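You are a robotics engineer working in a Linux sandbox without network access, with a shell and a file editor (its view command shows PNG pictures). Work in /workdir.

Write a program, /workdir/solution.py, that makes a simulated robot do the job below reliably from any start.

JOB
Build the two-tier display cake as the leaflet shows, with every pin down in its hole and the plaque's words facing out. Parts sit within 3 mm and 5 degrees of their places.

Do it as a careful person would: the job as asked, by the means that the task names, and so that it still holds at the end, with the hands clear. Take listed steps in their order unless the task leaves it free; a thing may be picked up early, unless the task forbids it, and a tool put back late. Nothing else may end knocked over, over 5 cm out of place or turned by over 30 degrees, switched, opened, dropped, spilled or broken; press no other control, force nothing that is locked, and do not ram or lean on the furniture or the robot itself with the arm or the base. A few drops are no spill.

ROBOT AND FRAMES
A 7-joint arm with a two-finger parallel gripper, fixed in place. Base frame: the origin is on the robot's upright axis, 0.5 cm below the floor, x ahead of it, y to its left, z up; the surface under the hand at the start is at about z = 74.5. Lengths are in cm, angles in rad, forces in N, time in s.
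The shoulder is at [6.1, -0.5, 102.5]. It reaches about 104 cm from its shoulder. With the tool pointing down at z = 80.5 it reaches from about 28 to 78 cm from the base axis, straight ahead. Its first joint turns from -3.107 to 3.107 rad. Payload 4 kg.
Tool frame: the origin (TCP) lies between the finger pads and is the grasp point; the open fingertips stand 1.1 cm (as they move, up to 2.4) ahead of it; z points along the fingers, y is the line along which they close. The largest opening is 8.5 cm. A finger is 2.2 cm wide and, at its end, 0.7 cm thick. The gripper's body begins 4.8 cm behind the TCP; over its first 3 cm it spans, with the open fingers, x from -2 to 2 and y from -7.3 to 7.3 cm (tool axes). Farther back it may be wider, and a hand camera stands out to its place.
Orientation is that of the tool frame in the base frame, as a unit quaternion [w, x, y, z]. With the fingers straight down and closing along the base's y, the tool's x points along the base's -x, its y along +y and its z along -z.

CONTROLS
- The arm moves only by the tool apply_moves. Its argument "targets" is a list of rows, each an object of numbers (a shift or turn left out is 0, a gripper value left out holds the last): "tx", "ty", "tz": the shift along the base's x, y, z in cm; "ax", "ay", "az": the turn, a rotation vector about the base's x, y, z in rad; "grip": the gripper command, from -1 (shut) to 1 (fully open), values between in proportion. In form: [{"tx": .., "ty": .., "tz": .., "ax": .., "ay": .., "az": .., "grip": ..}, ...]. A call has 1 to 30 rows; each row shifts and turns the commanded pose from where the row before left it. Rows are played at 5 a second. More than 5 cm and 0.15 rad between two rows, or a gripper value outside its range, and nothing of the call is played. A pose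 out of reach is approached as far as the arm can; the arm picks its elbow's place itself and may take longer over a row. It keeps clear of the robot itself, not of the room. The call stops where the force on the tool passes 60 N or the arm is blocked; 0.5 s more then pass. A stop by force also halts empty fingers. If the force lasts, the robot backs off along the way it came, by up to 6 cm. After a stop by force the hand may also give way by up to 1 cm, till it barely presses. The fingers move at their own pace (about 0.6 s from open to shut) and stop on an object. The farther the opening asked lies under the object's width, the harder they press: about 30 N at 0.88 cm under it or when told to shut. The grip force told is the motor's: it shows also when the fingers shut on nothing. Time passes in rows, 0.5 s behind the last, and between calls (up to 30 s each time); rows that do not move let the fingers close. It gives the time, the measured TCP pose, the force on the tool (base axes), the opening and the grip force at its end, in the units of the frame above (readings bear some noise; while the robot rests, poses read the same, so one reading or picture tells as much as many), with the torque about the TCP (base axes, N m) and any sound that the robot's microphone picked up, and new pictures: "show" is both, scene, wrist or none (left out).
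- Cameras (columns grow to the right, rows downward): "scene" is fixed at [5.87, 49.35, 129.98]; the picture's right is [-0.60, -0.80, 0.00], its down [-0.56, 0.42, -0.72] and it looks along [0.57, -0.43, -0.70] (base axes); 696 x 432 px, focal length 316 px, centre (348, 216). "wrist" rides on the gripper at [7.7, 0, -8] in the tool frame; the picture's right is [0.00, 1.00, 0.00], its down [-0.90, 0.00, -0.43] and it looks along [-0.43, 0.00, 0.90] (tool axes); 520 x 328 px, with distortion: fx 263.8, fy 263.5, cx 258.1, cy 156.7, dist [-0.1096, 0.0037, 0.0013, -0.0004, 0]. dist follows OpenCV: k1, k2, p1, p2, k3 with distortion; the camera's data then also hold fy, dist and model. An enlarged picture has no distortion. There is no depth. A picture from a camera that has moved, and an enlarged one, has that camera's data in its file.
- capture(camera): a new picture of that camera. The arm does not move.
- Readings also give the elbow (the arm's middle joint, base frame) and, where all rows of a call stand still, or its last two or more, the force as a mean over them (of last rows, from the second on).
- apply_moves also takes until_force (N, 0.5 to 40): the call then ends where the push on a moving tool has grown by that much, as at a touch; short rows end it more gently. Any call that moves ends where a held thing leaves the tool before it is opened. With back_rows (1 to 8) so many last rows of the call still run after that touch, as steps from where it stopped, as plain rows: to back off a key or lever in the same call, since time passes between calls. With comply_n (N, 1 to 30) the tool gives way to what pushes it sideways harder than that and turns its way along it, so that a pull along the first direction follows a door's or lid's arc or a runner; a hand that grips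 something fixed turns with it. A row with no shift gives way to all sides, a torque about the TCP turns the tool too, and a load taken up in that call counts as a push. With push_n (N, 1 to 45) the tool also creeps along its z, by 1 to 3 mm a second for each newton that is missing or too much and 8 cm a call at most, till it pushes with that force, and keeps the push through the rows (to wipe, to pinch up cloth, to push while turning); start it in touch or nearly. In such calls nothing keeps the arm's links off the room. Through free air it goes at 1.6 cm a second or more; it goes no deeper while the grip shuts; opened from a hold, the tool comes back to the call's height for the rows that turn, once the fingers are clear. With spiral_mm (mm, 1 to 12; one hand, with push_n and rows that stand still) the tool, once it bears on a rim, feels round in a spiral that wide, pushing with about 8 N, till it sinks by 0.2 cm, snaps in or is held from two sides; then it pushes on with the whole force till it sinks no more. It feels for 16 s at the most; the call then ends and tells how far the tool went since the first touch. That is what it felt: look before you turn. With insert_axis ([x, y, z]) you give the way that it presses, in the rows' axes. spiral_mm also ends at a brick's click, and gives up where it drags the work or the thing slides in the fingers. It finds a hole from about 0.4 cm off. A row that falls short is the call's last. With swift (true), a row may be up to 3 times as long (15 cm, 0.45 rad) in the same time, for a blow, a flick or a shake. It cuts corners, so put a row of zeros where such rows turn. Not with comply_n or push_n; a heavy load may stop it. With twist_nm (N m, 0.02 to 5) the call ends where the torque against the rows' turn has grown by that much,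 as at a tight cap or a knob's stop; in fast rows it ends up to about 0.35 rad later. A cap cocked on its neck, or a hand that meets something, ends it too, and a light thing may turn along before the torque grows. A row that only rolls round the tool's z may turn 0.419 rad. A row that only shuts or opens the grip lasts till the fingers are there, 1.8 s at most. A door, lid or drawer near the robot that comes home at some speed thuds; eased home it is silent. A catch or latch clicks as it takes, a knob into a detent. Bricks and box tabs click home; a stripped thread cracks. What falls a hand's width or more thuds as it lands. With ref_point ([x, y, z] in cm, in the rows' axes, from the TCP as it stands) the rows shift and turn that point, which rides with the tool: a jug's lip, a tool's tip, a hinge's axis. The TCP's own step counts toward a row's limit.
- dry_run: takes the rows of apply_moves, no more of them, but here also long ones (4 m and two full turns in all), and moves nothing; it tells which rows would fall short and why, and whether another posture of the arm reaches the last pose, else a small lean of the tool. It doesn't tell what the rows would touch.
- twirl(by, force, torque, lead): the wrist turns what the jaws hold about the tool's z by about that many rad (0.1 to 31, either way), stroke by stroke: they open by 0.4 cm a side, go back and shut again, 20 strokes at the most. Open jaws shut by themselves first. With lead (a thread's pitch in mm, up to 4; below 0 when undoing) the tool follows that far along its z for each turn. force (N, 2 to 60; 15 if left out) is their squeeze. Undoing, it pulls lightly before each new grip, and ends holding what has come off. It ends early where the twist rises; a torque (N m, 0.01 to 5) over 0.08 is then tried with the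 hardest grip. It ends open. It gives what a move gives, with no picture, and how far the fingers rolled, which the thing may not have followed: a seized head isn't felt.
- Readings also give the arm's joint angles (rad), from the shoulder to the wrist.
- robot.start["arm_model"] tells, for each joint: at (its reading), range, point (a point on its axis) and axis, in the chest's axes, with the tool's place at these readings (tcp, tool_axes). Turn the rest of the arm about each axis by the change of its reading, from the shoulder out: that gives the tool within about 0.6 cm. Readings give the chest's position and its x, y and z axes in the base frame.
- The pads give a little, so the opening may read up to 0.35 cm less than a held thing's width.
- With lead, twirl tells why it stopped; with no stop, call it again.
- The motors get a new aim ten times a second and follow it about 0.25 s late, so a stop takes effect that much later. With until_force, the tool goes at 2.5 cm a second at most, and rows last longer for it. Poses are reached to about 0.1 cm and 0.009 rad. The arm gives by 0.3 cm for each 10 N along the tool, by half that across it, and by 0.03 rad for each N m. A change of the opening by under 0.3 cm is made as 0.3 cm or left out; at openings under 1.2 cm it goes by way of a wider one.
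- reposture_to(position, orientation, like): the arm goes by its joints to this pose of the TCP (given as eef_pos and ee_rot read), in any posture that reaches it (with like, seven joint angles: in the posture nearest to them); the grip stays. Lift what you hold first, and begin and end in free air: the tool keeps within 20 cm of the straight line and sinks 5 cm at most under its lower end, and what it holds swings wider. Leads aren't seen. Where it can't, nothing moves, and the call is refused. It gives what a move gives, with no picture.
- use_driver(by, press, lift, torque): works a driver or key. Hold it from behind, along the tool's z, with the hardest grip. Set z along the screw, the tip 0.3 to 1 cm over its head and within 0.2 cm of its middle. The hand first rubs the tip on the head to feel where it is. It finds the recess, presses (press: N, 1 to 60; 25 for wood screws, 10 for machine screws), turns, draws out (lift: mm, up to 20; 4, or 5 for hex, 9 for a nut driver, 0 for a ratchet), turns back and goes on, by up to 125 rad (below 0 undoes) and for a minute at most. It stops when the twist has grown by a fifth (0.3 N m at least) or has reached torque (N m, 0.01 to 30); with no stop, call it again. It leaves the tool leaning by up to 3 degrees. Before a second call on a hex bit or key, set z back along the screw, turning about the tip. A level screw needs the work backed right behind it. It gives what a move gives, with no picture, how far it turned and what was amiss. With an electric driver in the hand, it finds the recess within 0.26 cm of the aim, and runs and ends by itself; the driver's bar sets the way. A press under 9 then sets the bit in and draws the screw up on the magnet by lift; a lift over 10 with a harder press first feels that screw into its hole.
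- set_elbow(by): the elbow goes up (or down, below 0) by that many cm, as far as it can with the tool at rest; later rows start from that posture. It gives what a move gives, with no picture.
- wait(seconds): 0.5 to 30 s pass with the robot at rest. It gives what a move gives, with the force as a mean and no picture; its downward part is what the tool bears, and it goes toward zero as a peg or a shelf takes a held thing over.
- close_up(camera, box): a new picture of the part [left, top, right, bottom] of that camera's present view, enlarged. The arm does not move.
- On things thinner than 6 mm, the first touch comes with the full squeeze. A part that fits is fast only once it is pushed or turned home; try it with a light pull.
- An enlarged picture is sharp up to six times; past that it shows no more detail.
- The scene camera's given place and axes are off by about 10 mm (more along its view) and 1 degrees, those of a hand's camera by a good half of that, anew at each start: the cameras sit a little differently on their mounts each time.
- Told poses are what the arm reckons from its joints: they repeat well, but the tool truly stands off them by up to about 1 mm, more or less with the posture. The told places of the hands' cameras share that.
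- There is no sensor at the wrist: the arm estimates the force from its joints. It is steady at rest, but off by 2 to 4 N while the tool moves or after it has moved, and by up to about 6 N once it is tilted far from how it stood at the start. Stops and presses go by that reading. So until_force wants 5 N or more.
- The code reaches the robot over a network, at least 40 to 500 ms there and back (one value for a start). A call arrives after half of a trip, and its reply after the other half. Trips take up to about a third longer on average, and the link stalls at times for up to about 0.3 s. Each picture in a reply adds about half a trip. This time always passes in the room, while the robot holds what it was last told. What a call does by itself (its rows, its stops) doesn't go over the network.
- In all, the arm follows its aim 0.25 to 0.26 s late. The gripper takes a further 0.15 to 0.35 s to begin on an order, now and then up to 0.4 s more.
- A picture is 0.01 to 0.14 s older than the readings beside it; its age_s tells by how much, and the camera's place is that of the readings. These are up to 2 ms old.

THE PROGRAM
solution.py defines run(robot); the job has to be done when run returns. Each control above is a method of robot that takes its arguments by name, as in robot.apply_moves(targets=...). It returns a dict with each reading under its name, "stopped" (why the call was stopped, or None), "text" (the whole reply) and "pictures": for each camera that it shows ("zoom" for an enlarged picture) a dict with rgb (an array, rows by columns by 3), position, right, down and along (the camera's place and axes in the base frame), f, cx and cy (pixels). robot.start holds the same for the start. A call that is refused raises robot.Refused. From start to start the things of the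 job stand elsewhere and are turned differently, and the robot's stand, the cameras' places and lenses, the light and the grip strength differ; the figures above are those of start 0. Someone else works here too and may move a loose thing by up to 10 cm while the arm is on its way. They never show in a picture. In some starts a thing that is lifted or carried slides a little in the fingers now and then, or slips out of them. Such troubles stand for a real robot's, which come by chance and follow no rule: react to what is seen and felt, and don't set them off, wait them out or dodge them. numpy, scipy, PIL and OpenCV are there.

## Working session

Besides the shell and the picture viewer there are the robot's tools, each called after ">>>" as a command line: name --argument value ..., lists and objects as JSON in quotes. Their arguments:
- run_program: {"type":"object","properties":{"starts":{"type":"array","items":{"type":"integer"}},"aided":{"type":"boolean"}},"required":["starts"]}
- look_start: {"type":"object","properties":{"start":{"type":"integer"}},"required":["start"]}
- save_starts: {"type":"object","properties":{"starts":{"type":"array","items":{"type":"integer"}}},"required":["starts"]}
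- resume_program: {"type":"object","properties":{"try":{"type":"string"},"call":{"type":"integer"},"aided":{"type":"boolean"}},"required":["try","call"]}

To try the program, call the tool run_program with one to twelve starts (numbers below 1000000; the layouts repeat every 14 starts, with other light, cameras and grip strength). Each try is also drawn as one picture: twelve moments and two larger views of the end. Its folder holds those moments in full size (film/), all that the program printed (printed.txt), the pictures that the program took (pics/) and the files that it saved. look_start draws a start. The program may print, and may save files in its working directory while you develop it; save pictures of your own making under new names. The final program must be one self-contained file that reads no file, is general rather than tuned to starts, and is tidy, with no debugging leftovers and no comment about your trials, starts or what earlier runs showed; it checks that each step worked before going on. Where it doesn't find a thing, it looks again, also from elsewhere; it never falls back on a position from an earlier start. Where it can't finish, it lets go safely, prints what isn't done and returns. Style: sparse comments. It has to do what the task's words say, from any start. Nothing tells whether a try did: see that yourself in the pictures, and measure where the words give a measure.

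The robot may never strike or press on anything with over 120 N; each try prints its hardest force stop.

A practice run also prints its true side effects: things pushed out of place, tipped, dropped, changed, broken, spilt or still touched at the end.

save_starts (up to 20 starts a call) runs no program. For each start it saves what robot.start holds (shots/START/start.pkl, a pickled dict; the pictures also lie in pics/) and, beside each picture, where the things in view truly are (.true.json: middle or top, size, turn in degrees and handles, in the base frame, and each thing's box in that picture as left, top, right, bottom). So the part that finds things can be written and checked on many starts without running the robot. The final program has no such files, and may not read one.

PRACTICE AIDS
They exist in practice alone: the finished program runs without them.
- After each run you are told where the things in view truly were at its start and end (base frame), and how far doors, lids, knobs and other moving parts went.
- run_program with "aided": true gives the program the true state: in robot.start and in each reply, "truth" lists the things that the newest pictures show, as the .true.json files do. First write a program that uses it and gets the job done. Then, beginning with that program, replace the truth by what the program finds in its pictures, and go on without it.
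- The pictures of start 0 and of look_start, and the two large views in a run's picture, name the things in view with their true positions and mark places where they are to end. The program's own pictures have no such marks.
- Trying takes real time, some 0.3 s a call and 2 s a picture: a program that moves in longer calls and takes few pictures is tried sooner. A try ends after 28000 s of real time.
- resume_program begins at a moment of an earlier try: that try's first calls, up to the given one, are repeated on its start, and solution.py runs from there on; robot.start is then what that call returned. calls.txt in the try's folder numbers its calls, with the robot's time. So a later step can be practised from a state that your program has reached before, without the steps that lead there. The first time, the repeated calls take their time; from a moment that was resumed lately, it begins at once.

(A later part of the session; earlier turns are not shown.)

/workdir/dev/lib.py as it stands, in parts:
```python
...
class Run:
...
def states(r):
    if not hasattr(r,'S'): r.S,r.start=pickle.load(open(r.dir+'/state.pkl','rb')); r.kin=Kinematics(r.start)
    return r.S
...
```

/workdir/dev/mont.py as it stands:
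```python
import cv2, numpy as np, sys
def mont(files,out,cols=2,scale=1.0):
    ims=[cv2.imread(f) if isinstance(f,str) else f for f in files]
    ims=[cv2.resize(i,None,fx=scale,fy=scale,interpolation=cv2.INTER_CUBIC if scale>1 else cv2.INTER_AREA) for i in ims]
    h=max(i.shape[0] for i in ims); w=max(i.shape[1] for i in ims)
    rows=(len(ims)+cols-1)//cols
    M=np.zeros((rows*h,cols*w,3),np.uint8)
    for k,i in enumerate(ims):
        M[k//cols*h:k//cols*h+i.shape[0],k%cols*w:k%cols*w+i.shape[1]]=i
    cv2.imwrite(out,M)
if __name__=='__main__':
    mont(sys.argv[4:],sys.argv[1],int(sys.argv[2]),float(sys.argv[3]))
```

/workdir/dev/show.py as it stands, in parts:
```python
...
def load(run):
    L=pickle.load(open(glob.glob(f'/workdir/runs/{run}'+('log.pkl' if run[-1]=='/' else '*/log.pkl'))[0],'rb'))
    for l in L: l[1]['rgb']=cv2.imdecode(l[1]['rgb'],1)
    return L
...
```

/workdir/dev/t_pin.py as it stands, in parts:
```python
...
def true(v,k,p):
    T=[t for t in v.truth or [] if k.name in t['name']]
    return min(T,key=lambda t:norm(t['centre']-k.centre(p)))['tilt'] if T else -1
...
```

```bash
cd /workdir && cat dev/src/76_scene.py dev/src/80_plan.py dev/src/85_survey.py
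```

```text
# ---------------------------------------------------------------- what is known of the table

@dataclass(eq=False)
class Part:
    """A loose part; until it is measured, only the place of its middle is known."""
    kind: Kind
    pose: Pose
    measured: bool = False

    @property
    def centre(self):
        return self.kind.centre(self.pose)


@dataclass(eq=False)
class Seat:
    """A part's place, in the large cake's frame."""
    kind: Kind
    place: np.ndarray
    filled: bool = False


def leaflet_steps():
    places = {PLAQUE: [SLOT], STRAWBERRY: FRUIT_HOLES[0::3], GREEN_BALL: FRUIT_HOLES[1::3],
              ORANGE_BALL: FRUIT_HOLES[2::3], PILLAR: PILLAR_HOLES, SMALL_CAKE: [UPPER_TIER],
              CANDLE: UPPER_TIER + CANDLE_HOLES}
    return [Seat(kind, place) for kind in places for place in places[kind]]


class Scene:
    """The large cake with its seats, the loose parts, and what else stands on the table."""

    def __init__(self, cake, leaflet):
        self.cake, self.leaflet, self.table = cake, leaflet, cake.p[2] - CAKE_HEIGHT
        self.chart = Chart(cake.p, 72)
        self.seats, self.loose, self.false_finds = leaflet_steps(), [], []
        self.racks = self.furniture = np.zeros(self.chart.points.shape[:2], np.float32)
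        self.bare, self.known_top = self.racks > 0, [cake.p]
        if leaflet is not None:
            self.known_top += list(leaflet.carry(outer([-0.5, 0.5], LEAFLET_WIDTH * LEFT)))

    def pose_of(self, seat):
        return self.cake @ Pose(seat.place)

    def ground(self, point):
        from_cake = flat_distance(point, self.cake.p)
        return self.table + (CAKE_HEIGHT if from_cake < 9 else BOARD_HEIGHT if from_cake < 12 else self.chart.read(self.racks, point))

    def seat_under(self, kind, pose):
        """The seat in which a part at this pose sits, or None."""
        for seat in self.seats:
            due = self.pose_of(seat)
            if seat.kind is kind and norm(kind.centre(pose) - kind.centre(due)) < 0.28 \
                    and angle_between(pose.z, UP) < rad(4.5) and (kind is not PLAQUE or pose.x @ due.x > 0.99):
                return seat
        return None

    def landmarks(self):
        """The seats on the uppermost top."""
        upper = any(seat.filled for seat in self.seats if seat.kind is SMALL_CAKE)
        return [seat for seat in self.seats if (seat.kind is CANDLE) == upper and seat.kind.symmetry > 3]

    def track_cake(self, views):
        """Refines the cake's pose by its holes and the parts in them; false if they are not where expected."""
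        self.cake = Pose(at_height(self.cake.p, self.table + CAKE_HEIGHT), self.cake.R)
        marks, expected = [], 0
        for view in views:
            seats = [seat for seat in self.landmarks() if view.sees(self.pose_of(seat).p[None])[0]]
            expected += len(seats)
            marks += seen_holes(view, np.array([self.pose_of(seat).p for seat in seats if not seat.filled]), 0.9)
            for seat in filter(lambda seat: seat.filled, seats):
                due, foot = self.pose_of(seat), Pose(min(seat.kind.middle, 1.25) * UP)
                if pose := refit(seat.kind, due, [view], [0.3, 0.3, 0.03, 0.02, 0.02, 0.01], sunk=True):
                    marks.append((view, (due @ foot).p, view.project((pose @ foot).p)))
        if len(marks) < 2:
            return False
        move, misses = fit_marks(marks, self.cake.p, np.array([1, 1, 0.08, 1e-5, 1e-5, 0.015]))
        trace("track", len(marks), expected, (move @ self.cake).p - self.cake.p, np.sort(misses)[-4:])
        if (misses < 0.2).sum() < max(2, 0.45 * expected):
            return False
        self.cake = move @ self.cake
        return True

    def match_cake(self, views, top):
        """Takes the pose near a rough middle in which most of the cake's holes and fruit show."""
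        turns = self.cake.R @ rot_z(rad(np.arange(-58, 59, 2)))
        guesses, score = Pose.gather([Pose(square(top, 1.8, 0.2)[:, None], turns)]), 0
        for view in views:
            holes = view.holes(top)
            for seat in self.seats:
                places = (guesses @ Pose(seat.place)).p
                if seat.filled and seat.kind.round:
                    rim = places[:, None] + seat.kind.middle * UP + 1.1 * heading(circle(8))
                    score += view.sample(view.layer(seat.kind.body.colour), view.project(rim)).mean(1)
                elif not seat.filled and seat in self.landmarks() and len(holes):
                    score += ramp(flat_distance(places[:, None], view.on_level(holes, places[0, 2])).min(1), 0.8, 0)
        self.cake = guesses[np.argmax(score)]

    def take_stock(self, views):
        """Lists the furniture and the missing parts anew from a survey."""
        finder = Finder(views, self.chart, self.cake.p, self.leaflet)
        searches = {PLAQUE: (finder.standing_plaques, finder.lying_plaques),
                    STRAWBERRY: (lambda: finder.fruit("red"),),
                    GREEN_BALL: (lambda: finder.fruit("green"),),
                    ORANGE_BALL: (lambda: finder.fruit("bright orange"), lambda: finder.fruit("orange")),
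                    PILLAR: (finder.standing_pillars, lambda: finder.white_things(0.6, 1.0)),
                    SMALL_CAKE: (finder.small_cakes,),
                    CANDLE: (finder.standing_candles, finder.lying_candles)}
        self.loose = sorted((part for kind in searches for part in self.choose(kind, searches[kind])),
                            key=lambda part: norm(part.centre[:2]))
        self.known_top += [part.centre for part in self.loose if part.kind is not PILLAR]
        self.bare, self.racks = finder.bare > 0.6, RACK_HEIGHT * finder.racks
        self.furniture = np.maximum(self.racks, 9.0 * (self.chart.ring_mean(finder.on_table, 0, 8) < 0.01))
        if self.leaflet is not None:
            behind, aside, _ = self.leaflet.inverse().carry(self.chart.points).transpose(2, 0, 1)
            slope = np.minimum((behind + 0.2) * np.tan(LEAFLET_SLOPE), LEAFLET_HEIGHT)
            self.furniture = np.maximum(self.furniture, slope * (abs(aside) < LEAFLET_WIDTH / 2 + 0.6) * (behind < 22))

    def choose(self, kind, searches):
        """The likeliest finds of a kind, as many as there are empty seats for it."""
        def trust(find):
            rank, score, point = find
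            misses = sum(other is kind and flat_distance(point, place) < 2.5 for other, place in self.false_finds)
            return score - 0.7 * (rank + misses) - 0.5 * ramp(flat_distance(point, self.cake.p), 48, 68)

        seats = [seat for seat in self.seats if seat.kind is kind]
        taken = [self.pose_of(seat).p for seat in seats if seat.filled]
        finds = [(rank, *find) for rank, search in enumerate(searches) if len(taken) < len(seats) for find in search()]
        for _, _, point in sorted(finds, key=trust, reverse=True):
            if len(taken) < len(seats) and all(flat_distance(point, other) > 1.6 for other in taken):
                taken.append(point)
                yield Part(kind, kind.about(point, np.eye(3)))

    def heights(self, without=None):
        chart, heights = self.chart, (self.table + self.furniture).astype(np.float32)

        def stamp(points):
            corners = cv2.convexHull(np.rint(16 * (points - chart.corner)[:, 1::-1] / chart.STEP).astype(np.int32))
            covered = cv2.fillConvexPoly(np.zeros(heights.shape, np.uint8), corners, 1, shift=4) > 0
            heights[covered] = np.maximum(heights[covered], points[:, 2].max())

        for radius, z in ((12.0, BOARD_HEIGHT), (9.5, 1.5), (9.0, CAKE_HEIGHT)):
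            stamp(at_height(self.cake.p + radius * heading(circle(60)), self.table + z))
        stamp(self.cake.carry(SLOT + box_points([-0.8, 0.8, -3, 3, -1, 0])))
        for part in self.loose + [Part(seat.kind, self.pose_of(seat), True) for seat in self.seats if seat.filled]:
            standing = part.kind in (PILLAR, CANDLE, SMALL_CAKE) and part.centre[2] > self.ground(part.centre) + 2
            if part is without:
                continue
            if part.measured or standing:
                for piece in part.kind.pieces:
                    stamp(part.pose.carry(piece.points))
            else:
                stamp(part.centre + 1.6 * UP + part.kind.reach * heading(circle(24)))
        return heights

    def relief(self, without=None, spare=1.0):
        return Relief(self.chart, self.heights(without), spare)

    def open_spots(self, without, shoulder):
        """The roomiest places on the table that the arm reaches well."""
        chart, heights = self.chart, self.heights(without) - self.table

        def distance_in(area):
            return chart.STEP * cv2.distanceTransform(area.astype(np.uint8), cv2.DIST_L2, 5)

        hull = cv2.convexHull(((np.array(self.known_top) - chart.corner)[:, 1::-1] / chart.STEP).astype(np.int32))
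        top = cv2.fillConvexPoly(np.zeros(heights.shape, np.uint8), hull, 1)
        beyond = distance_in(top == 0)
        free = distance_in((heights < 0.2) & (chart.ring_mean(self.bare.astype(np.float32), 0, 1.5) > 0.3))
        score = (np.minimum(free, 10) + 0.4 * np.minimum(distance_in(heights < 4), 20) - 0.25 * beyond
                 - 0.5 * np.maximum(abs(flat_distance(chart.points, shoulder) - 56) - 11, 0))
        safe = (free > 3.6) & (beyond < 14) & ((free > 8) | (distance_in(top) > 1))
        return [at_height(point, self.table) for _, point in chart.peaks(score * safe, 0, 8, 8)]


# ---------------------------------------------------------------- choosing grasps

STEEPEST_LEAN = rad(66)
RELEASE_ROOM = 0.8
HOP_COST = 2.0


@dataclass
class Grasp:
    """The tool's pose in a part's frame, the part's width there, and a cost; or arrays of these."""
    tool: Pose
    width: np.ndarray
    cost: np.ndarray = 0.0

    def __getitem__(self, index):
        return Grasp(self.tool[index], np.asarray(self.width)[index], np.asarray(self.cost)[index])


def grasp_at(kind, grip, spot, angle, skew, side):
    """One grasp of a part, or None if the pads would miss the part or meet its pin."""
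    depth, off = spot
    tool = Pose(grip.height * UP, rot_z(side) @ rot(skew * AHEAD) @ rot(angle * LEFT) @ TOOL_DOWN)
    width = 2 * max(piece.radius(grip.height) for piece in kind.pieces)
    if kind.round:
        end_to_end = abs(skew) > 1
        across = ((kind.points if end_to_end else kind.body.points) - tool.p) @ tool.R
        ends = across[[across[:, 1].argmin(), across[:, 1].argmax()]]
        tool = tool.shifted(tool.R @ np.r_[ends.mean(0)[:2], 0 if end_to_end else ends[:, 2].max()])
        width = np.ptp(ends[:, 1])
        if np.ptp(ends[:, 0]) / 2 + abs(off) > 0.85 or (rad(30) < abs(skew) < 1 and abs(np.sin(angle)) < 0.9):
            return None
    tool = tool.shifted((depth - finger_tip(width)) * tool.z + off * np.copysign(1, np.sin(2 * angle)) * tool.x)
    return tool, round(width, 1), grip.cost + abs(skew) + 0.7 * max(1 - depth, 0) + abs(off)


@lru_cache(maxsize=None)
def grasps_of(kind):
    sides = circle(2) if kind is PLAQUE else circle(24)[:24 // kind.symmetry]
    found = [grasp_at(kind, grip, *choice) for grip in kind.grips
             for choice in product(grip.spots, rad(grip.angles), rad(grip.skews), sides)]
    tools, widths, costs = zip(*filter(None, found))
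    return Grasp(Pose.gather(tools), np.array(widths), np.array(costs))


@dataclass
class Plan:
    """How to take a part, and either the seat it goes into or where it is put down for a new grasp."""
    cost: float
    tool: Pose = None
    grasp: Grasp = None
    room: float = 0.0
    seat: Seat = None
    rest: Pose = None


def cheapest(plans):
    return min(plans, key=lambda plan: plan.cost, default=Plan(np.inf))


class Planner:
    """Weighs the ways of handling one part among everything else on the table."""

    def __init__(self, kinematics, scene, part, spare=1.0):
        self.kin, self.scene, self.part, self.kind = kinematics, scene, part, part.kind
        self.relief = scene.relief(part, spare)

    def access(self, poses, grasps, room, lift=2.5):
        """For poses of the part and grasps: the least cost over the part's symmetric turns, and its pose so turned."""
        turned = poses[:, None] @ Pose(R=rot_z(circle(self.kind.symmetry)))
        up = turned.R[..., 2, :]
        lean, slant = np.arccos(np.clip(-up @ grasps.tool.z.T, -1, 1)), abs(up @ grasps.tool.y.T)
        cost = np.full(lean.shape, np.inf)
        for width in np.unique(grasps.width):
            options = np.argwhere((lean < STEEPEST_LEAN) & (slant < 0.27) & (grasps.width == width))
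            for first in range(0, len(options), 1000):
                i, j, k = options[first:first + 1000].T
                tools = turned[i, j] @ grasps.tool[k]
                way = tools, tools.shifted(lift * UP), self.kin.drawn_in(tools.shifted((lift + 5) * UP), 1.5)
                slack = np.min([self.kin.slack(stop) for stop in way], 0)
                reached = slack > 0.13 * self.relief.spare - 0.1
                cost[i[reached], j[reached], k[reached]] = (ramp(slack[reached], 0.3, 0)
                                                            + 0.6 * self.relief.crowding(tools[reached], width, room))
        cost += 0.6 * lean ** 2 + 2.5 * slant
        return cost.min(1), turned[np.arange(len(cost))[:, None], cost.argmin(1)]

    def seating(self, poses, grasps):
        """As access, for seats. A fruit may be let go with its pin most of the way in, and has to show that pin."""
        rise = 0.45 * self.kind.round * UP
        cost, turned = self.access(poses.shifted(rise), grasps, RELEASE_ROOM, 7.5 if self.kind is PLAQUE else 2.5)
        if self.kind.round:
            pin_angle = np.arcsin(-grasps.tool.x[:, 2])
            cost = cost + 0.5 * ramp(pin_angle, rad(25), rad(5)) + 3 * ramp(pin_angle, rad(9), 0)
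        return cost, turned.shifted(-rise)

    def rests(self, spot):
        return Pose.gather([self.kind.resting(spot, circle(12), tilt) for tilt in self.kind.rests])

    def spots(self):
        return self.scene.open_spots(self.part, self.kin.shoulder) if self.kind.rests else []

    def plan(self, seats):
        """The best way to take the part on toward one of the seats, or just out of the way if there are none."""
        kind, grasps, pose = self.kind, grasps_of(self.kind), self.part.pose
        if kind.symmetry == 24:
            pose = Pose(pose.p, rot_z(bearing(pose.z)) @ rot(angle_between(pose.z, UP) * LEFT))
        (wide, wide_pose), (narrow, narrow_pose) = (self.access(pose[None], grasps, room) for room in (1.3, 0.6))
        taking = np.minimum(wide[0], narrow[0] + 0.5) + grasps.cost

        def with_grasp(k, further_cost, **goal):
            turned, room = (wide_pose, 1.3) if wide[0, k] < narrow[0, k] + 0.5 else (narrow_pose, 0.6)
            return Plan(taking[k] + further_cost, turned[0, k] @ grasps.tool[k], grasps[k], room, **goal)

        final = np.flatnonzero((abs(grasps.tool.y[:, 2]) < 0.01) & (grasps.tool.z[:, 2] < -0.45))
        seating = np.full((1, len(final)), np.inf)
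        if seats:
            seating = self.seating(Pose.gather([self.scene.pose_of(seat) for seat in seats]), grasps[final])[0]
        best = cheapest(with_grasp(k, cost, seat=seat) for seat, costs in zip(seats, seating) for k, cost in zip(final, costs))
        usable = np.array([k for k in np.argsort(taking)[:120] if taking[k] < np.inf], int)
        for number, spot in enumerate(self.spots() if len(usable) else []):
            if best.cost < HOP_COST + 2.0 + 0.7 * number:
                break
            rests = self.rests(spot)
            retaking = self.access(rests.shifted(-0.12 * kind.round * UP), grasps[final], 1.5)[0]
            onward = np.minimum((retaking + grasps.cost[final] + seating.min(0)).min(1), 7.0)
            onward += 0.2 * (np.roll(onward, -12) - onward)  # it may tip over into its next rest
            onward += 0.7 * angle_between(rests.z, UP) + 0.01 * flat_distance(spot, pose.p)
            onward += 5 * (flat_distance(spot, pose.p) < 4) * (rests.z @ pose.z > 0.9)
            further = HOP_COST + self.access(rests, grasps[usable], RELEASE_ROOM)[0] + onward[:, None]
            i, k = np.unravel_index(np.argmin(further + taking[usable]), further.shape)
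            best = cheapest([best, with_grasp(usable[k], further[i, k], rest=rests[i])])
        return best

    def places_to_put_down(self, grasp, first_choice):
        for rests in [first_choice[None]] + [self.rests(spot) for spot in self.spots()]:
            cost, turned = self.access(rests.shifted(0.15 * UP), grasp[None], RELEASE_ROOM)
            if cost.min() < np.inf:
                yield turned[np.argmin(cost[:, 0] + angle_between(rests.z, UP)), 0]


# ---------------------------------------------------------------- looking over the table

ROUGH_TABLE_HEIGHT = 74.5


class Surveyor:
    """Moves the camera about to set up the scene and to keep it current."""

    def __init__(self, mover):
        self.mover, self.arm, self.camera, self.kin = mover, mover.arm, mover.camera, mover.kin
        self.scene = None

    def sweep(self, azimuth, table, relief):
        views = []
        offsets = rad(np.linspace(-65, 65, 6))
        if self.kin.split(self.arm.pose)[0] > azimuth:
            offsets = offsets[::-1]
        for radius, lean, way in ((50, 24, 1), (60, 42, -1)):
            for offset in offsets[::way]:
                with suppress(Setback):
                    self.mover.travel(self.kin.join([azimuth + offset, radius, table + 30, 0, -rad(lean), 0]), relief)
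                    views.append(self.camera.wide())
        return views

    def look_around(self, point, relief, distance, slope, turn=0.0):
        sides = bearing(point - self.kin.shoulder) + turn + circle(4)
        return [self.mover.look_at(point, relief, distance, wanted=UP + slope * heading(side)) for side in sides]

    def set_up(self, overview):
        """Finds the bare cake, calibrates the camera on it, and takes stock of the table."""
        chart, table = Chart(30 * AHEAD, 90), ROUGH_TABLE_HEIGHT
        relief = Relief(chart, np.full(chart.points.shape[:2], table + 16))
        top = find_board([overview], chart, table)
        with suppress(Setback):
            self.mover.untwist(self.kin.join([self.kin.split(self.arm.pose)[0], 50, table + 30, 0, 0, 0]), relief)
        for turn in (0.0, 0.8, -0.8, 0.4):
            views = self.sweep(turn if top is None else bearing(top - self.kin.shoulder), table, relief)
            top = find_board(views, chart, table)
            if top is not None:
                views += self.look_around(top, relief, 28, 0.55, turn)
                self.camera.learn_colours(views[-4:], top)
                if cake := calibrate(views, self.camera.mount, top):
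                    self.scene = Scene(cake, find_leaflet(views, cake.p[2] - CAKE_HEIGHT, cake.p))
                    self.scene.take_stock(views)
                    self.find_slot()
                    return
        raise Setback("the large cake was not found")

    def find_slot(self):
        """Turns the cake's frame to the one of three possible sides that has the slot."""
        scene = self.scene
        cakes, relief = scene.cake @ Pose(R=rot_z(circle(3))), scene.relief()
        scores = [slot_score(self.mover.look_at(slot.p, relief, 26, 6, wanted=UP + 0.15 * slot.x), slot)
                  for slot in cakes @ Pose(SLOT)]
        trace("slot", np.array(scores))
        scene.cake = cakes[np.argmax(scores)]

    def find_cake_again(self, slope=0.5):
        scene = self.scene
        heights, before = scene.heights(), scene.cake
        around = flat_distance(scene.chart.points, before.p)
        relief = Relief(scene.chart, np.maximum(heights, heights[around < 9].max() * (around < 20)))
        for turn in (0.0, 0.8, 0.4):
            views = self.look_around(scene.cake.p, relief, 36, slope, turn)
            top = find_board(views, Chart(scene.cake.p, 35), scene.table)
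            scene.match_cake(views, scene.cake.p if top is None else top)
            if scene.track_cake(views):
                if not scene.seats[0].filled and flat_distance(scene.cake.p, before.p) > 1:
                    self.find_slot()
                return views
        raise Setback("the large cake was not found again")

    def survey(self):
        scene = self.scene
        self.find_cake_again()
        relief = Relief(scene.chart, np.maximum(scene.heights(), scene.table + 12))
        self.arm.set_opening(FULL_OPENING)
        scene.take_stock(self.sweep(bearing(scene.cake.p - self.kin.shoulder), scene.table, relief))
        trace("stock", self)

    def inspect(self):
        """Looks at the cake from all sides and marks as empty each seat that does not show its part's colour."""
        scene = self.scene
        views = self.find_cake_again(slope=0.9)
        for seat in scene.seats:
            body = seat.kind.body
            if seat.filled and body.tinted:
                axis = scene.pose_of(seat).carry(outer(body.heights(4), UP))
                seat.filled = max(view.sample(view.layer(body.colour), view.project(axis)).mean() for view in views) > 0.4
                trace("inspect", seat.kind.name, np.array([view.sample(view.layer(body.colour), view.project(axis)).mean() for view in views]))

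    def measure(self, part):
        """Measures a loose part from close by, and the fruit next to it."""
        scene, relief, views = self.scene, self.scene.relief(), []
        beside = [other for other in scene.loose if other.kind.round and other is not part and not other.measured
                  and flat_distance(other.centre, part.centre) < 7]
        radius = max([part.kind.reach + 2] + [flat_distance(other.centre, part.centre) + 2 for other in beside])
        for count in range(1, 5):
            views.append(self.mover.look_at(part.centre, relief, 20, radius, unlike=views))
            if count >= (3 if part.kind is PLAQUE or part.kind.round else 2):
                if pose := measure(part.kind, part.centre, scene.ground(part.centre), views):
                    break
        else:
            scene.false_finds.append((part.kind, part.centre))
            raise Setback(f"a {part.kind.name} is not where it was seen")
        part.pose, part.measured = pose, True
        trace("measured", part, count)
        for other in beside:
            pose = measure_fruit(other.kind, other.centre, views[:3])
            if pose and norm(other.kind.centre(pose) - other.centre) < 1.2:
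                other.pose, other.measured = pose, True
                trace("  beside", other)
```

```bash
cd /workdir && cat dev/src/90_job.py dev/x_dev.py dev/lib.py dev/ed.py
```

```text
# ---------------------------------------------------------------- handling

SQUEEZE = 0.9
HOVER = 7.0
PROBES = [(0, 0), (0, 0), (0.25, 0), (-0.25, 0), (0, 0.25), (0, -0.25)]


def way_up(tool):
    """Upward, along the faces of the pads."""
    return unit(UP - tool.y * tool.y[2])


def centred(kind, in_tool, grasp):
    """A part's pose in the tool frame once the pads have pushed it into line."""
    due = grasp.tool.inverse()
    turn = np.eye(3) if kind.round else rot(swing(in_tool.z, in_tool.z * [1, 0, 1]))
    return kind.about(np.where(LEFT > 0, kind.centre(due), kind.centre(in_tool)), turn @ in_tool.R)


class Hand:
    """Takes, carries and sets down one part at a time."""

    def __init__(self, surveyor):
        self.surveyor, self.mover, self.scene = surveyor, surveyor.mover, surveyor.scene
        self.arm, self.camera, self.kin = surveyor.arm, surveyor.camera, surveyor.kin
        self.part = self.grasp = self.as_taken = None
        self.pin_seen = False

    def held_pose(self):
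        return self.arm.pose @ self.grasp.tool.inverse()

    def hold(self, part, grasp):
        self.part, self.grasp = part, grasp
        self.arm.load = grasp.tool.inverse().carry(part.kind.points) if part else NOTHING

    def go_above(self, tool, relief):
        stops = self.kin.drawn_in(tool.shifted(outer([4.0, 6.0, 8.0, 11.0], way_up(tool))))
        roomy = relief.roomy(stops, self.arm.opening, self.arm.load)
        self.mover.travel(stops[roomy.argmax() if roomy.any() else 2], relief)

    def rise(self, heights, way):
        self.arm.play(self.kin.drawn_in(self.arm.pose.shifted(outer(heights, way)), 0.4))

    def take(self, part, plan):
        arm, kind, tool = self.arm, part.kind, plan.tool
        arm.set_opening(plan.grasp.width + plan.room)
        self.go_above(tool, self.scene.relief())
        above = arm.pose
        try:
            if not arm.slide(tool.shifted(2.5 * way_up(tool)), until_force=12):
                raise Setback(f"something is in the way to a {kind.name}")
            view = self.camera.close(part.centre, kind.reach + 0.7)
            seen = refit(kind, part.pose, [view], [0.1, 0.1, 0.03, 0.005, 0.005, 0.005], sunk=part.pose.z[2] > 0.9)
            if seen is None:
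                raise Setback(f"a {kind.name} has been moved")
            shift = kind.centre(seen) - part.centre
            trace("last look", shift @ tool.R)
            part.pose, tool = part.pose.shifted(shift), tool.shifted(shift)
            arm.play(tool.shifted(outer(np.linspace(2.3, 0, 8), way_up(tool))), until_force=8)
            if norm(arm.pose.p - tool.p) > 0.35:
                raise Setback(f"the fingers did not get down to a {kind.name}")
            if arm.stopped:
                arm.slide(arm.pose.shifted(0.2 * UP))
            arm.set_opening(plan.grasp.width - SQUEEZE)
            trace("gripped", arm.opening, plan.grasp.width, (arm.pose.p - tool.p) @ tool.R)
            if abs(arm.opening - plan.grasp.width + 0.05) > 0.45:
                arm.set_opening(max(arm.opening, plan.grasp.width) + plan.room)
                raise Setback(f"the fingers missed a {kind.name}")
        except Setback:
            arm.slide(above)
            raise
        self.scene.loose.remove(part)
        self.hold(part, Grasp(centred(kind, arm.pose.inverse() @ part.pose, plan.grasp).inverse(), plan.grasp.width))
        self.as_taken, self.pin_seen = self.grasp, False
        self.rise([0.3, 0.7, 1.2, 1.8, 2.8, 4.0], UP)
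        self.check_grasp()

    def has_part(self):
        if self.part and self.arm.slipped:
            self.arm.set_opening(self.grasp.width - SQUEEZE)
        if self.part and self.arm.opening < self.grasp.width - 0.55:
            self.hold(None, None)
        return self.part is not None

    def check_grasp(self):
        """Sees how the part lies in the fingers now."""
        arm, kind = self.arm, self.part.kind
        if not self.has_part():
            raise Setback(f"a {kind.name} slipped out of the fingers")
        view = self.camera.close(kind.centre(self.held_pose()), kind.reach + 0.5)
        pose, roll = arm.pose @ self.as_taken.tool.inverse(), 0.04 if kind.round else 0.007
        slide = 0.3 if kind is SMALL_CAKE else 0.07
        starts = (pose.shifted(arm.pose.R @ shift) for shift in 0.5 * np.array([0 * UP, -UP, UP, -AHEAD, AHEAD]))
        fits = (refit(kind, start, [view], [slide, 0.04, slide, roll, 0.012, roll], arm.pose.R) for start in starts)
        seen = next(filter(None, fits), None)
        trace("in hand", Part(kind, seen or pose), seen and (kind.centre(seen) - kind.centre(pose)) @ arm.pose.R, seen and np.degrees(rotvec(seen.R @ pose.R.T) @ arm.pose.R))
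        if seen:
            self.hold(self.part, Grasp(seen.inverse() @ arm.pose, self.grasp.width))
        self.pin_seen |= not kind.round or pin_evidence(kind, self.held_pose()[None], view)[0] > 0.05

    def planner(self):
        return Planner(self.kin, self.scene, self.part, spare=0.4)

    def feel_down(self, pose, start, end):
        """Lowers the held part between two heights above a pose; gives the height at which it touched, or None."""
        arm, tool = self.arm, pose @ self.grasp.tool
        above = tool.shifted(max(arm.pose.p[2] - tool.p[2] - 4.5, start + 1) * UP)
        if arm.play([*line(arm.pose, above, 2), *line(above, tool.shifted((start + 0.1) * UP), 2)], until_force=12):
            arm.play(tool.shifted(outer(np.arange(start, end, -0.12), UP)), until_force=6)
        trace("felt", arm.pose.p - tool.p, bool(arm.stopped), "F")
        height = arm.pose.p[2] - tool.p[2]
        if not arm.stopped and height > end + 0.35:
            arm.slide(arm.pose.shifted((height - end) * UP))
            return height + 0.1
        return height if arm.stopped else None

    def lands(self, pose, start):
        """Lowers the held part to a pose; lifts it again unless it is borne there."""
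        height = self.feel_down(pose, start, -0.75)
        if height is not None and -0.4 < height < 0.7:
            return True
        self.rise([0.6, 1.2, 2.0, 3.0, 4.0], UP)
        return False

    def let_go(self):
        arm = self.arm
        arm.set_opening(self.grasp.width + RELEASE_ROOM)
        self.hold(None, None)
        self.rise([0.4, 1.0, 1.8, 2.8, 4.2, 6.0], way_up(arm.pose))

    def put_down(self, first_choice):
        kind, planner = self.part.kind, self.planner()
        for rest in planner.places_to_put_down(self.grasp, first_choice):
            self.go_above(rest @ self.grasp.tool, planner.relief)
            if self.lands(rest, 0.6 if rest.z[2] < 0.9 else PIN_LENGTH + 0.4):
                self.scene.loose.insert(0, Part(kind, rest))
                return self.let_go()
            self.check_grasp()
        raise Setback(f"there is no place to put a {kind.name} down")

    def hover(self, seat, turn):
        """Brings the part over its seat and looks at both; gives the pose that the part is to take."""
        scene, kind = self.scene, self.part.kind
        for looked_around in (False, True):
            planner = self.planner()
            cost, turned = planner.seating((scene.pose_of(seat) @ Pose(R=rot_z(turn)))[None], self.grasp[None])
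            if cost.min() == np.inf:
                raise Setback(f"a {kind.name} cannot be seated as it is held")
            on_cake = scene.cake.inverse() @ turned[0, 0]
            above = (turned[0, 0] @ self.grasp.tool).shifted((HOVER - min(seat.place[2], 0)) * UP)
            self.mover.travel(self.kin.drawn_in(above), planner.relief)
            self.check_grasp()
            if scene.track_cake([self.camera.wide()]) or looked_around:
                return scene.cake @ on_cake
            self.surveyor.find_cake_again()

    def pins_meet_pillars(self, goal):
        """Feels whether the small cake's hidden pins, turned a little aside, come down on the pillars' rims."""
        aside = goal @ Pose(R=rot_z(rad(13.5)))
        height = self.feel_down(aside, PIN_LENGTH + 0.4, 0.2)
        self.arm.slide((aside @ self.grasp.tool).shifted((PIN_LENGTH + 0.6) * UP), 0.5)
        return height is not None and height > 0.5

    def insert(self, seat):
        arm, kind, turn = self.arm, self.part.kind, 0.0
        for along, across in PROBES:
            goal = self.hover(seat, turn)
            if not self.pin_seen:
                raise Setback(f"the pin of a {kind.name} does not point down")
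            above = arm.pose
            goal = goal.shifted(along * unit(np.cross(UP, above.y)) + across * unit(at_height(above.y, 0)))
            if kind is SMALL_CAKE and not self.pins_meet_pillars(goal):
                turn += rad(60)
            elif self.lands(goal, PIN_LENGTH + 0.4):
                break
        else:
            raise Setback(f"a {kind.name} does not go into its seat")
        self.let_go()
        view = self.camera.close(kind.centre(goal), kind.reach + 0.7)
        pose = refit(kind, goal, [view], [0.05, 0.05, 0.2, 0.01, 0.01, 0.01], sunk=True)
        seat.filled = pose is not None and self.scene.seat_under(kind, pose) is seat
        trace("seated", seat.filled, Part(kind, goal), pose and pose.p - goal.p)
        if not seat.filled:
            self.scene.loose.insert(0, Part(kind, goal))


# ---------------------------------------------------------------- the job

class Builder:
    """Works through the leaflet."""

    def __init__(self, surveyor):
        self.surveyor, self.scene, self.hand = surveyor, surveyor.scene, Hand(surveyor)

    def plan(self, part, seats):
        for spare in (1.0, 0.6):
            plan = Planner(self.surveyor.kin, self.scene, part, spare).plan(seats)
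            if plan.cost < np.inf:
                break
        trace("plan", plan, spare)
        return plan

    def advance(self, seats):
        """Takes one part a step closer to one of some empty seats of its kind."""
        scene, kind = self.scene, seats[0].kind
        part = next((part for part in scene.loose if part.kind is kind), None)
        if part is None:
            raise Setback(f"no loose {kind.name} is in sight")
        self.surveyor.measure(part)
        scene.loose.remove(part)
        if seat := scene.seat_under(kind, part.pose):
            seat.filled = True
            return
        scene.loose.append(part)
        plan = self.plan(part, seats)
        if plan.cost == np.inf:
            part, plan = self.obstacle_beside(part)
        self.hand.take(part, plan)
        if plan.seat:
            self.hand.insert(plan.seat)
        else:
            self.hand.put_down(plan.rest)

    def obstacle_beside(self, part):
        """A neighbour of a part that can be moved away, with the plan for that."""
        for other in sorted(self.scene.loose, key=lambda other: flat_distance(other.centre, part.centre)):
            if other is not part and flat_distance(other.centre, part.centre) < 7 + other.kind.reach:
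                self.surveyor.measure(other)
                if (plan := self.plan(other, [])).cost < np.inf:
                    return other, plan
        raise Setback(f"a {part.kind.name} cannot be gripped where it lies")

    def recover(self):
        if self.hand.has_part():
            self.hand.put_down(self.hand.part.pose)
        self.surveyor.survey()

    def fill(self, kind):
        seats, setback = [seat for seat in self.scene.seats if seat.kind is kind], None
        for _ in range(8 + 5 * len(seats)):
            empty = [seat for seat in seats if not seat.filled]
            if not empty:
                return
            try:
                if setback:
                    self.recover()
                setback = self.advance(empty)
            except Setback as error:
                setback = error
                trace("SETBACK", error)
        raise Setback(setback or f"a {kind.name} could not be seated")

    def undone(self):
        return [seat for seat in self.scene.seats if not seat.filled]

    def build(self):
        for _ in range(3):
            for kind in dict.fromkeys(seat.kind for seat in self.undone()):
                self.fill(kind)
            self.surveyor.inspect()
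            if not self.undone():
                return

    def withdraw(self):
        """Sets down whatever is still held and takes the hand away from the cake."""
        hand, scene = self.hand, self.scene
        with suppress(Setback):
            if hand.has_part():
                hand.put_down(hand.part.pose)
        for spot in scene.open_spots(None, hand.kin.shoulder):
            with suppress(Setback):
                above = Pose(spot + 24 * UP, rot_z(bearing(spot - hand.kin.shoulder)) @ TOOL_DOWN)
                hand.mover.travel(hand.kin.drawn_in(above), scene.relief())
                if hand.has_part():
                    hand.arm.slide(Pose(spot, above.R), 0.4, until_force=6)
                    hand.let_go()
                return


def run(robot):
    arm = Arm(robot)
    surveyor = Surveyor(Mover(arm, Camera(robot, arm), Kinematics(robot.start)))
    try:
        surveyor.set_up(View(robot.start["pictures"]["scene"], Mount()))
    except Setback as error:
        return print(f"Nothing is done: {error}.")
    trace("scene", surveyor)
    builder = Builder(surveyor)
    try:
        builder.build()
    except Setback as error:
        print(f"Stopped: {error}.")
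    finally:
        builder.withdraw()
    missing = ", ".join(seat.kind.name for seat in builder.undone())
    print(f"Not in place: {missing}." if missing else "The cake is built.")


import pickle, time, sys, traceback
MAXSB=3; SB=[]
class Abort(BaseException): pass
LOG=[]; SPY=[None]; STATE=[]; SV=[None]; CONS=sys.stdout
np.set_printoptions(precision=2,suppress=True,linewidth=200)
class Spy:
    def __init__(s,robot):
        s.r=robot; s.start=robot.start; s.Refused=robot.Refused; s.n=0; s.opening=robot.start['gripper_width']; s.truth=robot.start.get('truth'); s.t=0; s.last=robot.start
        for k,p in robot.start['pictures'].items(): s.keep('start_'+k,p)
    def keep(s,tag,p):
        q=dict(p); q['rgb']=cv2.imencode('.png',p['rgb'])[1]; LOG.append((tag,q,s.n,None,s.opening,s.truth))
    def __getattr__(s,name):
        def f(**k):
            try: r=getattr(s.r,name)(**k)
            except s.Refused as e: trace('REFUSED',name,str(e)[:150]); raise
            s.n+=1; s.opening=r.get('gripper_width',s.opening); s.t=r.get('t',s.t)
            if 'ft_force' in r: s.last=r
            if name in('reposture_to','set_elbow'): trace(name,np.array(r['joint angles']))
            if r.get('stopped') and (k.get('until_force',0)!=6 or 'left' in r['stopped']): trace('STOP',r['stopped'][:150],r.get('eef_pos'),'F')
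            for l in r.get('text','').split('\n'):
                if 'sound' in l.lower() or 'heard' in l.lower(): trace('SOUND',l[:150])
            for p in (r.get('pictures') or {}).values():
                s.truth=r.get('truth'); s.keep('/'.join(x.name for x in traceback.extract_stack()[-4:-1]),p); p['index']=len(LOG)-1
            return r
        return f
TNAME={'strawberry':'wax strawberry','pillar':'cake pillar','candle':'birthday candle','small cake':'small display cake','plaque':'plaque'}
TMID={'strawberry':.95,'pillar':1.9,'candle':2.15,'small cake':3.7,'plaque':.95}
def xtilt(p): return round(float(np.degrees(angle_between(p.z,UP))),1)
def xfmt(a):
    if isinstance(a,str) and a=='F': return 'F'+str(np.array(SPY[0].last['ft_force']).round(1))
    if isinstance(a,Part):
        s=f'{a.kind.name} {a.centre} tilt {xtilt(a.pose)}'; c=a.pose.p+a.pose.z*TMID.get(a.kind.name,.7)
        T=[t for t in (SPY[0].truth or []) if TNAME.get(a.kind.name,a.kind.name) in t['name'] and 'centre' in t]
        if T:
            t=min(T,key=lambda t:norm(t['centre']-c)); s+=f" <true {np.array(t['centre'])-c} tilt {t.get('tilt')}>"
        return s
    if isinstance(a,Plan):
        if a.cost==np.inf: return 'NONE'
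        g=a.grasp.tool
        return f"cost {a.cost:.2f} lean {180-xtilt(a.tool):.0f} gamma {np.degrees(np.arctan2(-g.x[2],-g.z[2])):.0f} skew {np.degrees(np.arcsin(g.y[2])):.0f} gc {a.grasp.cost:.2f} room {a.room} "+(f'seat {a.seat.place}' if a.seat else f'HOP {a.rest.p} tilt {xtilt(a.rest)}')
    if isinstance(a,Surveyor):
        SV[0]=a; return f'{a.scene.cake.p} {np.degrees(bearing(a.scene.cake.x)):.1f} '+'; '.join(f'{p.kind.name[:5]}{p.centre.round(1)}' for p in a.scene.loose)
    return str(a)
def trace(*a):
    s=f'[{SPY[0].n} p{len(LOG)-1} t{SPY[0].t:.0f}] '+' '.join(xfmt(x) for x in a); print(s,flush=True)
    if a[0] in('SETBACK','END'): print(s[:160],file=CONS)
    if a[0]=='SETBACK':
        SB.append(sum(s.filled for s in SV[0].scene.seats))
        if SB.count(SB[-1])>=MAXSB: raise Abort
    if SV[0] and a[0] in('scene','plan','SETBACK','in hand','track','measured','seated','END','stock'):
        sc=SV[0].scene; P=lambda p:p and (p.p,p.R); c=SV[0].camera
        STATE.append(dict(tag=a[0],n=SPY[0].n,pic=len(LOG)-1,cake=P(sc.cake),table=sc.table,leaflet=P(sc.leaflet),filled=[s.filled for s in sc.seats],loose=[(p.kind.name,P(p.pose),p.measured) for p in sc.loose],
            part=[(x.kind.name,P(x.pose)) for x in a if isinstance(x,Part)],arm=(P(SV[0].arm.pose),SV[0].arm.joints,SV[0].arm.opening,SV[0].arm.load),
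            maps=(sc.chart.corner,[cv2.imencode('.png',(m*8.).astype(np.uint8))[1] for m in(sc.racks,sc.furniture,sc.bare)],list(sc.known_top)) if a[0] in('scene','stock') else None))
        if a[0]=='scene': np.save('cal.npy',np.r_[c.mount.shift,rotvec(c.mount.turn),sc.cake.p,bearing(sc.cake.x),c.casts['wrist'],c.casts['zoom'],c.on_tool.p,rotvec(c.on_tool.R)])
xrun=run
def run(robot):
    sys.stdout=open('out.txt','w'); SPY[0]=robot=Spy(robot); t=time.time()
    try: xrun(robot)
    except Abort: pass
    except Exception: traceback.print_exc(file=sys.stdout); print(traceback.format_exc()[-300:],file=CONS)
    trace('END',SV[0] and sum(s.filled for s in SV[0].scene.seats),'real',round(time.time()-t),'cpu',round(time.process_time()))
    pickle.dump(LOG,open('log.pkl','wb')); pickle.dump((STATE,{k:v for k,v in robot.start.items() if k!='pictures'}),open('state.pkl','wb')); sys.stdout.flush()
import sys,glob,time,os; sys.path.insert(0,'/workdir/dev')
from show import load
from mont import mont
exec(compile(''.join(open(f).read() for f in sorted(glob.glob('/workdir/dev/src/*.py'))),'/workdir/dev/all.py','exec'))
open('/workdir/dev/all.py','w').write(''.join(open(f).read() for f in sorted(glob.glob('/workdir/dev/src/*.py'))))
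np.set_printoptions(precision=2,suppress=True,linewidth=200)
class Run:
    def __init__(s,name):
        s.dir=glob.glob(f'/workdir/runs/{name}')[0]; s.L=load(os.path.basename(s.dir)+'/'); s.M=Mount(); s.casts={}
        s.on_tool=Pose(np.array([7.75,0,-8.12]),rot([-.348,-.349,1.542]))
        if os.path.exists(s.dir+'/cal.npy'):
            x=np.load(s.dir+'/cal.npy'); s.M.set(x[:6]); s.cake=Pose(x[6:9],rot_z(x[9])); s.table=x[8]-7.8; s.casts={'wrist':x[10:13],'zoom':x[13:16]}; s.on_tool=Pose(x[16:19],rot(x[19:22]))
    def view(s,i):
        l=s.L[i]; v=View(l[1],s.M,s.casts.get('wrist' if 'dist' in l[1] else 'zoom'),opening=l[4]); v.tool=v.told@s.on_tool.inverse(); v.truth=l[5]; v.tag=l[0]; return v
def bgr(v): return np.ascontiguousarray(v.picture['rgb'][...,::-1])
def mark(im,px,c=(255,0,255),r=2):
    for p in np.reshape(px,(-1,2)): cv2.circle(im,(int(p[0]*16),int(p[1]*16)),int(r*16),c,-1 if r<3 else 1,cv2.LINE_AA,4)
    return im
def out(ims,cols,scale=1,name='a'): mont(ims,f'/workdir/dev/{name}.png',cols,scale)
if os.path.exists('/workdir/dev/a.png'): os.remove('/workdir/dev/a.png')
def overlay(kind,pose,v,reach=.1,crop=None):
    im=bgr(v)
    if pose is not None:
        P,N,num,E,w=find_edges(kind,pose,v,reach); mark(im,v.project(pose.carry(P)),(255,0,255),1.2); mark(im,E[w>.5],(0,255,255),.8)
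    if crop and pose is not None:
        c=v.project(kind.centre(pose)); k=crop/2/(kind.reach*1.15*v.scale(kind.centre(pose)))
        im=cv2.warpAffine(im,np.array([[k,0,crop/2-k*c[0]],[0,k,crop/2-k*c[1]]]),(crop,crop))
    elif crop: im=cv2.resize(im[:,96:424],(crop,crop))
    return im
def tilt(p): return round(float(np.degrees(np.arccos(np.clip(p.z[2],-1,1)))),1)
def learn(make,x0,cases,rounds=4,sig=.3):
    """cases: list of [pose, views]; fits shape parameters by tangent planes"""
    x=np.array(x0,float)
    for it in range(rounds):
        kind=make(x); obs=[]
        for ci,c in enumerate(cases):
            for v in c[1]:
                P,N,num,E,w=find_edges(kind,c[0],v,.22 if it<2 else .12); T=N@[[0,1],[-1,0]]
                n=unit(np.cross(v.ray(E-T),v.ray(E+T))); n*=np.sign(dot(n,v.ray(E+N)-v.ray(E)))[:,None]; obs.append((ci,v.origin,n,num,w))
        nx=len(x); nc=len(cases)
        def res(z):
            k=make(z[:nx]); o=[]; D=z[nx:nx+6*nc].reshape(-1,6); S=z[nx+6*nc:].reshape(-1,3)
            for (ci,O,n,num,w),s in zip(obs,S):
                p=Pose(cases[ci][0].p+D[ci,:3],rot(D[ci,3:])@cases[ci][0].R)
                for j,pc in enumerate(k.pieces): o.append(((p.carry(pc.points)-O+s)@n[num==j].T).max(0)*w[num==j])
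            return np.concatenate(o+[(z[:nx]-x0)*.03/sig,D.ravel()*.03,S.ravel()*1.5])
        r=least_squares(res,np.r_[x,np.zeros(6*nc+3*len(obs))],loss='cauchy',f_scale=.03,diff_step=None,max_nfev=15); x=r.x[:nx]; D=r.x[nx:nx+6*nc].reshape(-1,6)
        for c,d in zip(cases,D): c[0]=Pose(c[0].p+d[:3],rot(d[3:])@c[0].R)
    print(x.round(3).tolist(),np.median(abs(r.fun)).round(4),[(c[0].p,tilt(c[0])) for c in cases]); return make(x)
def trace(*a): pass
def fplan(a):
    if a.cost==np.inf: return 'NONE'
    g=a.grasp.tool
    return f"cost {a.cost:.2f} lean {180-tilt(a.tool):.0f} gamma {np.degrees(np.arctan2(-g.x[2],-g.z[2])):.0f} skew {np.degrees(np.arcsin(g.y[2])):.0f} gc {a.grasp.cost:.2f} room {a.room} "+(f'seat {a.seat.place}' if a.seat else f'HOP {a.rest.p} tilt {tilt(a.rest)}')
import pickle
KINDS={k.name:k for k in (PLAQUE,STRAWBERRY,GREEN_BALL,ORANGE_BALL,PILLAR,CANDLE,SMALL_CAKE)}
def states(r):
    if not hasattr(r,'S'): r.S,r.start=pickle.load(open(r.dir+'/state.pkl','rb')); r.kin=Kinematics(r.start)
    return r.S
def scene_at(r,n,tag=None):
    S=[s for s in states(r) if s['n']<=n]; s=[s for s in S if tag in(None,s['tag'])][-1]; m=[x['maps'] for x in S if x['maps']][-1]
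    sc=Scene(Pose(*S[0]['cake']),s['leaflet'] and Pose(*s['leaflet'])); sc.cake=Pose(*s['cake'])
    sc.racks,sc.furniture,b=[cv2.imdecode(x,0)/8. for x in m[1]]; sc.bare=b>0; sc.known_top=m[2]
    for seat,f in zip(sc.seats,s['filled']): seat.filled=f
    sc.loose=[Part(KINDS[k],Pose(*p),me) for k,p,me in s['loose']]; return sc,s
def sub(p,a,b,c=1):
    import glob
    p=glob.glob('/workdir/dev/src/'+p+'*')[0]; s=open(p).read(); assert a in s,(p,a); open(p,'w').write(s.replace(a,b) if c==0 else s.replace(a,b,c))
def cut(p,a,b,new):
    "replace from marker a up to (not including) marker b"
    import glob
    p=glob.glob('/workdir/dev/src/'+p+'*')[0]; s=open(p).read(); i=s.index(a); j=s.index(b,i+1) if b else len(s); open(p,'w').write(s[:i]+new+s[j:])
```

```bash
cd /workdir && cat dev/t1.py; cat dev/t_plan.py; cat dev/seg.sh; ls runs | tr '\n' ' '; cat > dev/t2.py <<'E'
from lib import *
r=Run('018_start36'); states(r); k=r.kin
print(k.upper,k.fore,k.hand,k.shoulder,k.limits.T)
E
python3 dev/t2.py; df -h /workdir | tail -1
```

```text
from lib import *
for n in ('018_start34','018_start36'):
    r=Run(n); c=[s for s in states(r) if s['tag']=='plan'][0]['n']; sc,s=scene_at(r,c,'plan'); part=[p for p in sc.loose if p.kind is PLAQUE][0]
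    ang=np.arange(-70,71,10); G=Pose.gather([grasp_at(PLAQUE,PLAQUE.grips[0],(1.2,0),a,0,0)[0] for a in rad(ang)]); rel=sc.relief(part,.6); print(n,ang)
    for P in (part.pose,sc.pose_of(sc.seats[0])):
        print(P.p,'r',flat_distance(P.p,r.kin.shoulder).round(1),'x vs radial',np.degrees(wrap(bearing(P.x)-bearing(P.p-r.kin.shoulder))).round())
        T=P@G; T2=P@G@Pose(R=rot_z(np.pi))
        for h in (0,7.5): print(' slack',h,np.maximum(r.kin.slack(T.shifted(h*UP)),r.kin.slack(T2.shifted(h*UP))))
        print(' crowd',np.minimum(rel.crowding(T,7.2,.8),rel.crowding(T2,7.2,.8)))
from lib import *
for n in sys.argv[1:]:
    n,*calls=n.split(':'); r=Run(n.replace('/','_start')); S=states(r)
    for i,s in enumerate(S):
        if s['tag']=='plan' and (not calls or str(s['n']) in calls[0].split(',')):
            sc,_=scene_at(r,s['n'],'plan'); m=[x for x in S[:i] if x['tag']=='measured'][-1]['part'][0]; k=KINDS[m[0]]
            part=min([p for p in sc.loose if p.kind is k],key=lambda p:norm(p.pose.p-m[1][0])); t=time.time()
            P=Planner(r.kin,sc,part); pl=P.plan([x for x in sc.seats if x.kind is k and not x.filled])
            print(n,s['n'],k.name[:6],part.centre,tilt(part.pose),fplan(pl),round(time.time()-t,1))
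#!/bin/bash
# seg.sh 017/28 from to [regex]
awk -v a=$2 -v b=$3 '{n=substr($1,2)+0; if(n>=a&&n<=b)print}' /workdir/runs/${1/\//_start}/out.txt | grep -E "${4:-.}" | sed -E 's/ melon ball//; s/ t[0-9]+\]/]/; s/\[ +/[/g; s/ +/ /g; s/ \]/]/g; s/(^|[[ -])0\./\1./g' | cut -c1-${W:-170}
002_start11 003_start0 005_start0 006_start3 007_start3 008_start14 008_start15 008_start16 008_start17 008_start18 008_start19 008_start20 009_start14 009_start15 010_start14 011_start14 012_start28 013_start28 013_start29 013_start30 013_start31 013_start32 013_start33 013_start34 013_start35 013_start36 013_start37 013_start38 013_start39 014_start40 014_start41 015_start28 015_start30 015_start33 016_start28 016_start30 016_start33 017_start28 017_start30 017_start33 017_start35 018_start29 018_start30 018_start31 018_start32 018_start34 018_start35 018_start36 019_start35 020_start35 42.07364271050241 31.450115027420612 30.950016155085287 [  5.98   0.01 102.48] [[-3.05 -2.2  -3.05  0.03 -3.05 -2.04 -3.05]
 [ 3.05  2.2   3.05  2.53  3.05  2.04  3.05]]
/dev/vda        252G  3.4G   78G   5% /
```

```bash
cd /workdir && cat dev/t_find.py | head -30; python3 - <<'E'
import json,glob
for s in range(14):
    for f in glob.glob(f'/workdir/shots/{s}/pics/*scene*.true.json'):
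        d=json.load(open(f)); T=d if isinstance(d,list) else d.get('things',d)
        print(s,[(t['name'][:14],t.get('centre',t.get('top')),t.get('turn',t.get('yaw'))) for t in T if 'plaque' in t['name'] or 'large' in t['name'] or 'stand' in t['name']])
E
```

```text
from lib import *
TN={'strawberry':'wax strawberry','small cake':'small display'}
ims=[]
for d in sorted(sum([glob.glob(f'/workdir/runs/{a}*') for a in sys.argv[1:]],[])):
    r=Run(os.path.basename(d))
    if len(r.L)<16 or not hasattr(r,'cake'): continue
    V=[r.view(i) for i in range(2,16)][:int(os.environ.get('N',14))]; sc=Scene(r.cake,find_leaflet(V,r.table,r.cake.p)); sc.take_stock(V)
    T={t['name']+str(np.round(t['centre'][:2])):t for v in V for t in v.truth or [] if 'large' not in t['name']}
    miss=[(t['name'][:9],t['centre']) for t in T.values() if not any(TN.get(p.kind.name,p.kind.name) in t['name'] and flat_distance(p.centre,np.array(t['centre']))<1.3 for p in sc.loose)]
    f=Finder(V,sc.chart,r.cake.p,sc.leaflet)
    print(d[-11:],len(sc.loose),miss,np.array([s for s,_ in f.standing_candles()])[3:8])
    l=sc.chart.evidence(V,'light',r.table,r.cake.p); ims.append(np.clip(np.dstack([l*150,l*150,l*100+f.on_table*100]),0,255).astype(np.uint8))
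out(ims,5,.4)
0 [('large display ', [52.3, 22.5, 78.4], -81.0)]
1 [('large display ', [45.1, -36.4, 77.0], -126.0)]
2 [('large display ', [63.3, 2.9, 78.5], -116.0)]
3 [('large display ', [63.3, 17.7, 77.1], -87.0)]
4 [('large display ', [45.5, 45.9, 77.7], -57.0)]
5 [('large display ', [40.8, 43.6, 77.8], -55.0)]
6 [('large display ', [45.7, 52.4, 76.9], 125.0)]
7 [('large display ', [47.2, 55.4, 77.1], -131.0)]
8 [('large display ', [47.6, 39.8, 77.9], -38.0)]
9 [('large display ', [53.2, 15.9, 77.1], -87.0)]
10 [('large display ', [64.1, 20.8, 77.4], -98.0)]
11 [('large display ', [48.8, 34.9, 77.8], 14.0)]
12 [('large display ', [42.6, 42.2, 77.6], -53.0)]
13 [('large display ', [52.9, 21.7, 77.3], -78.0)]
```

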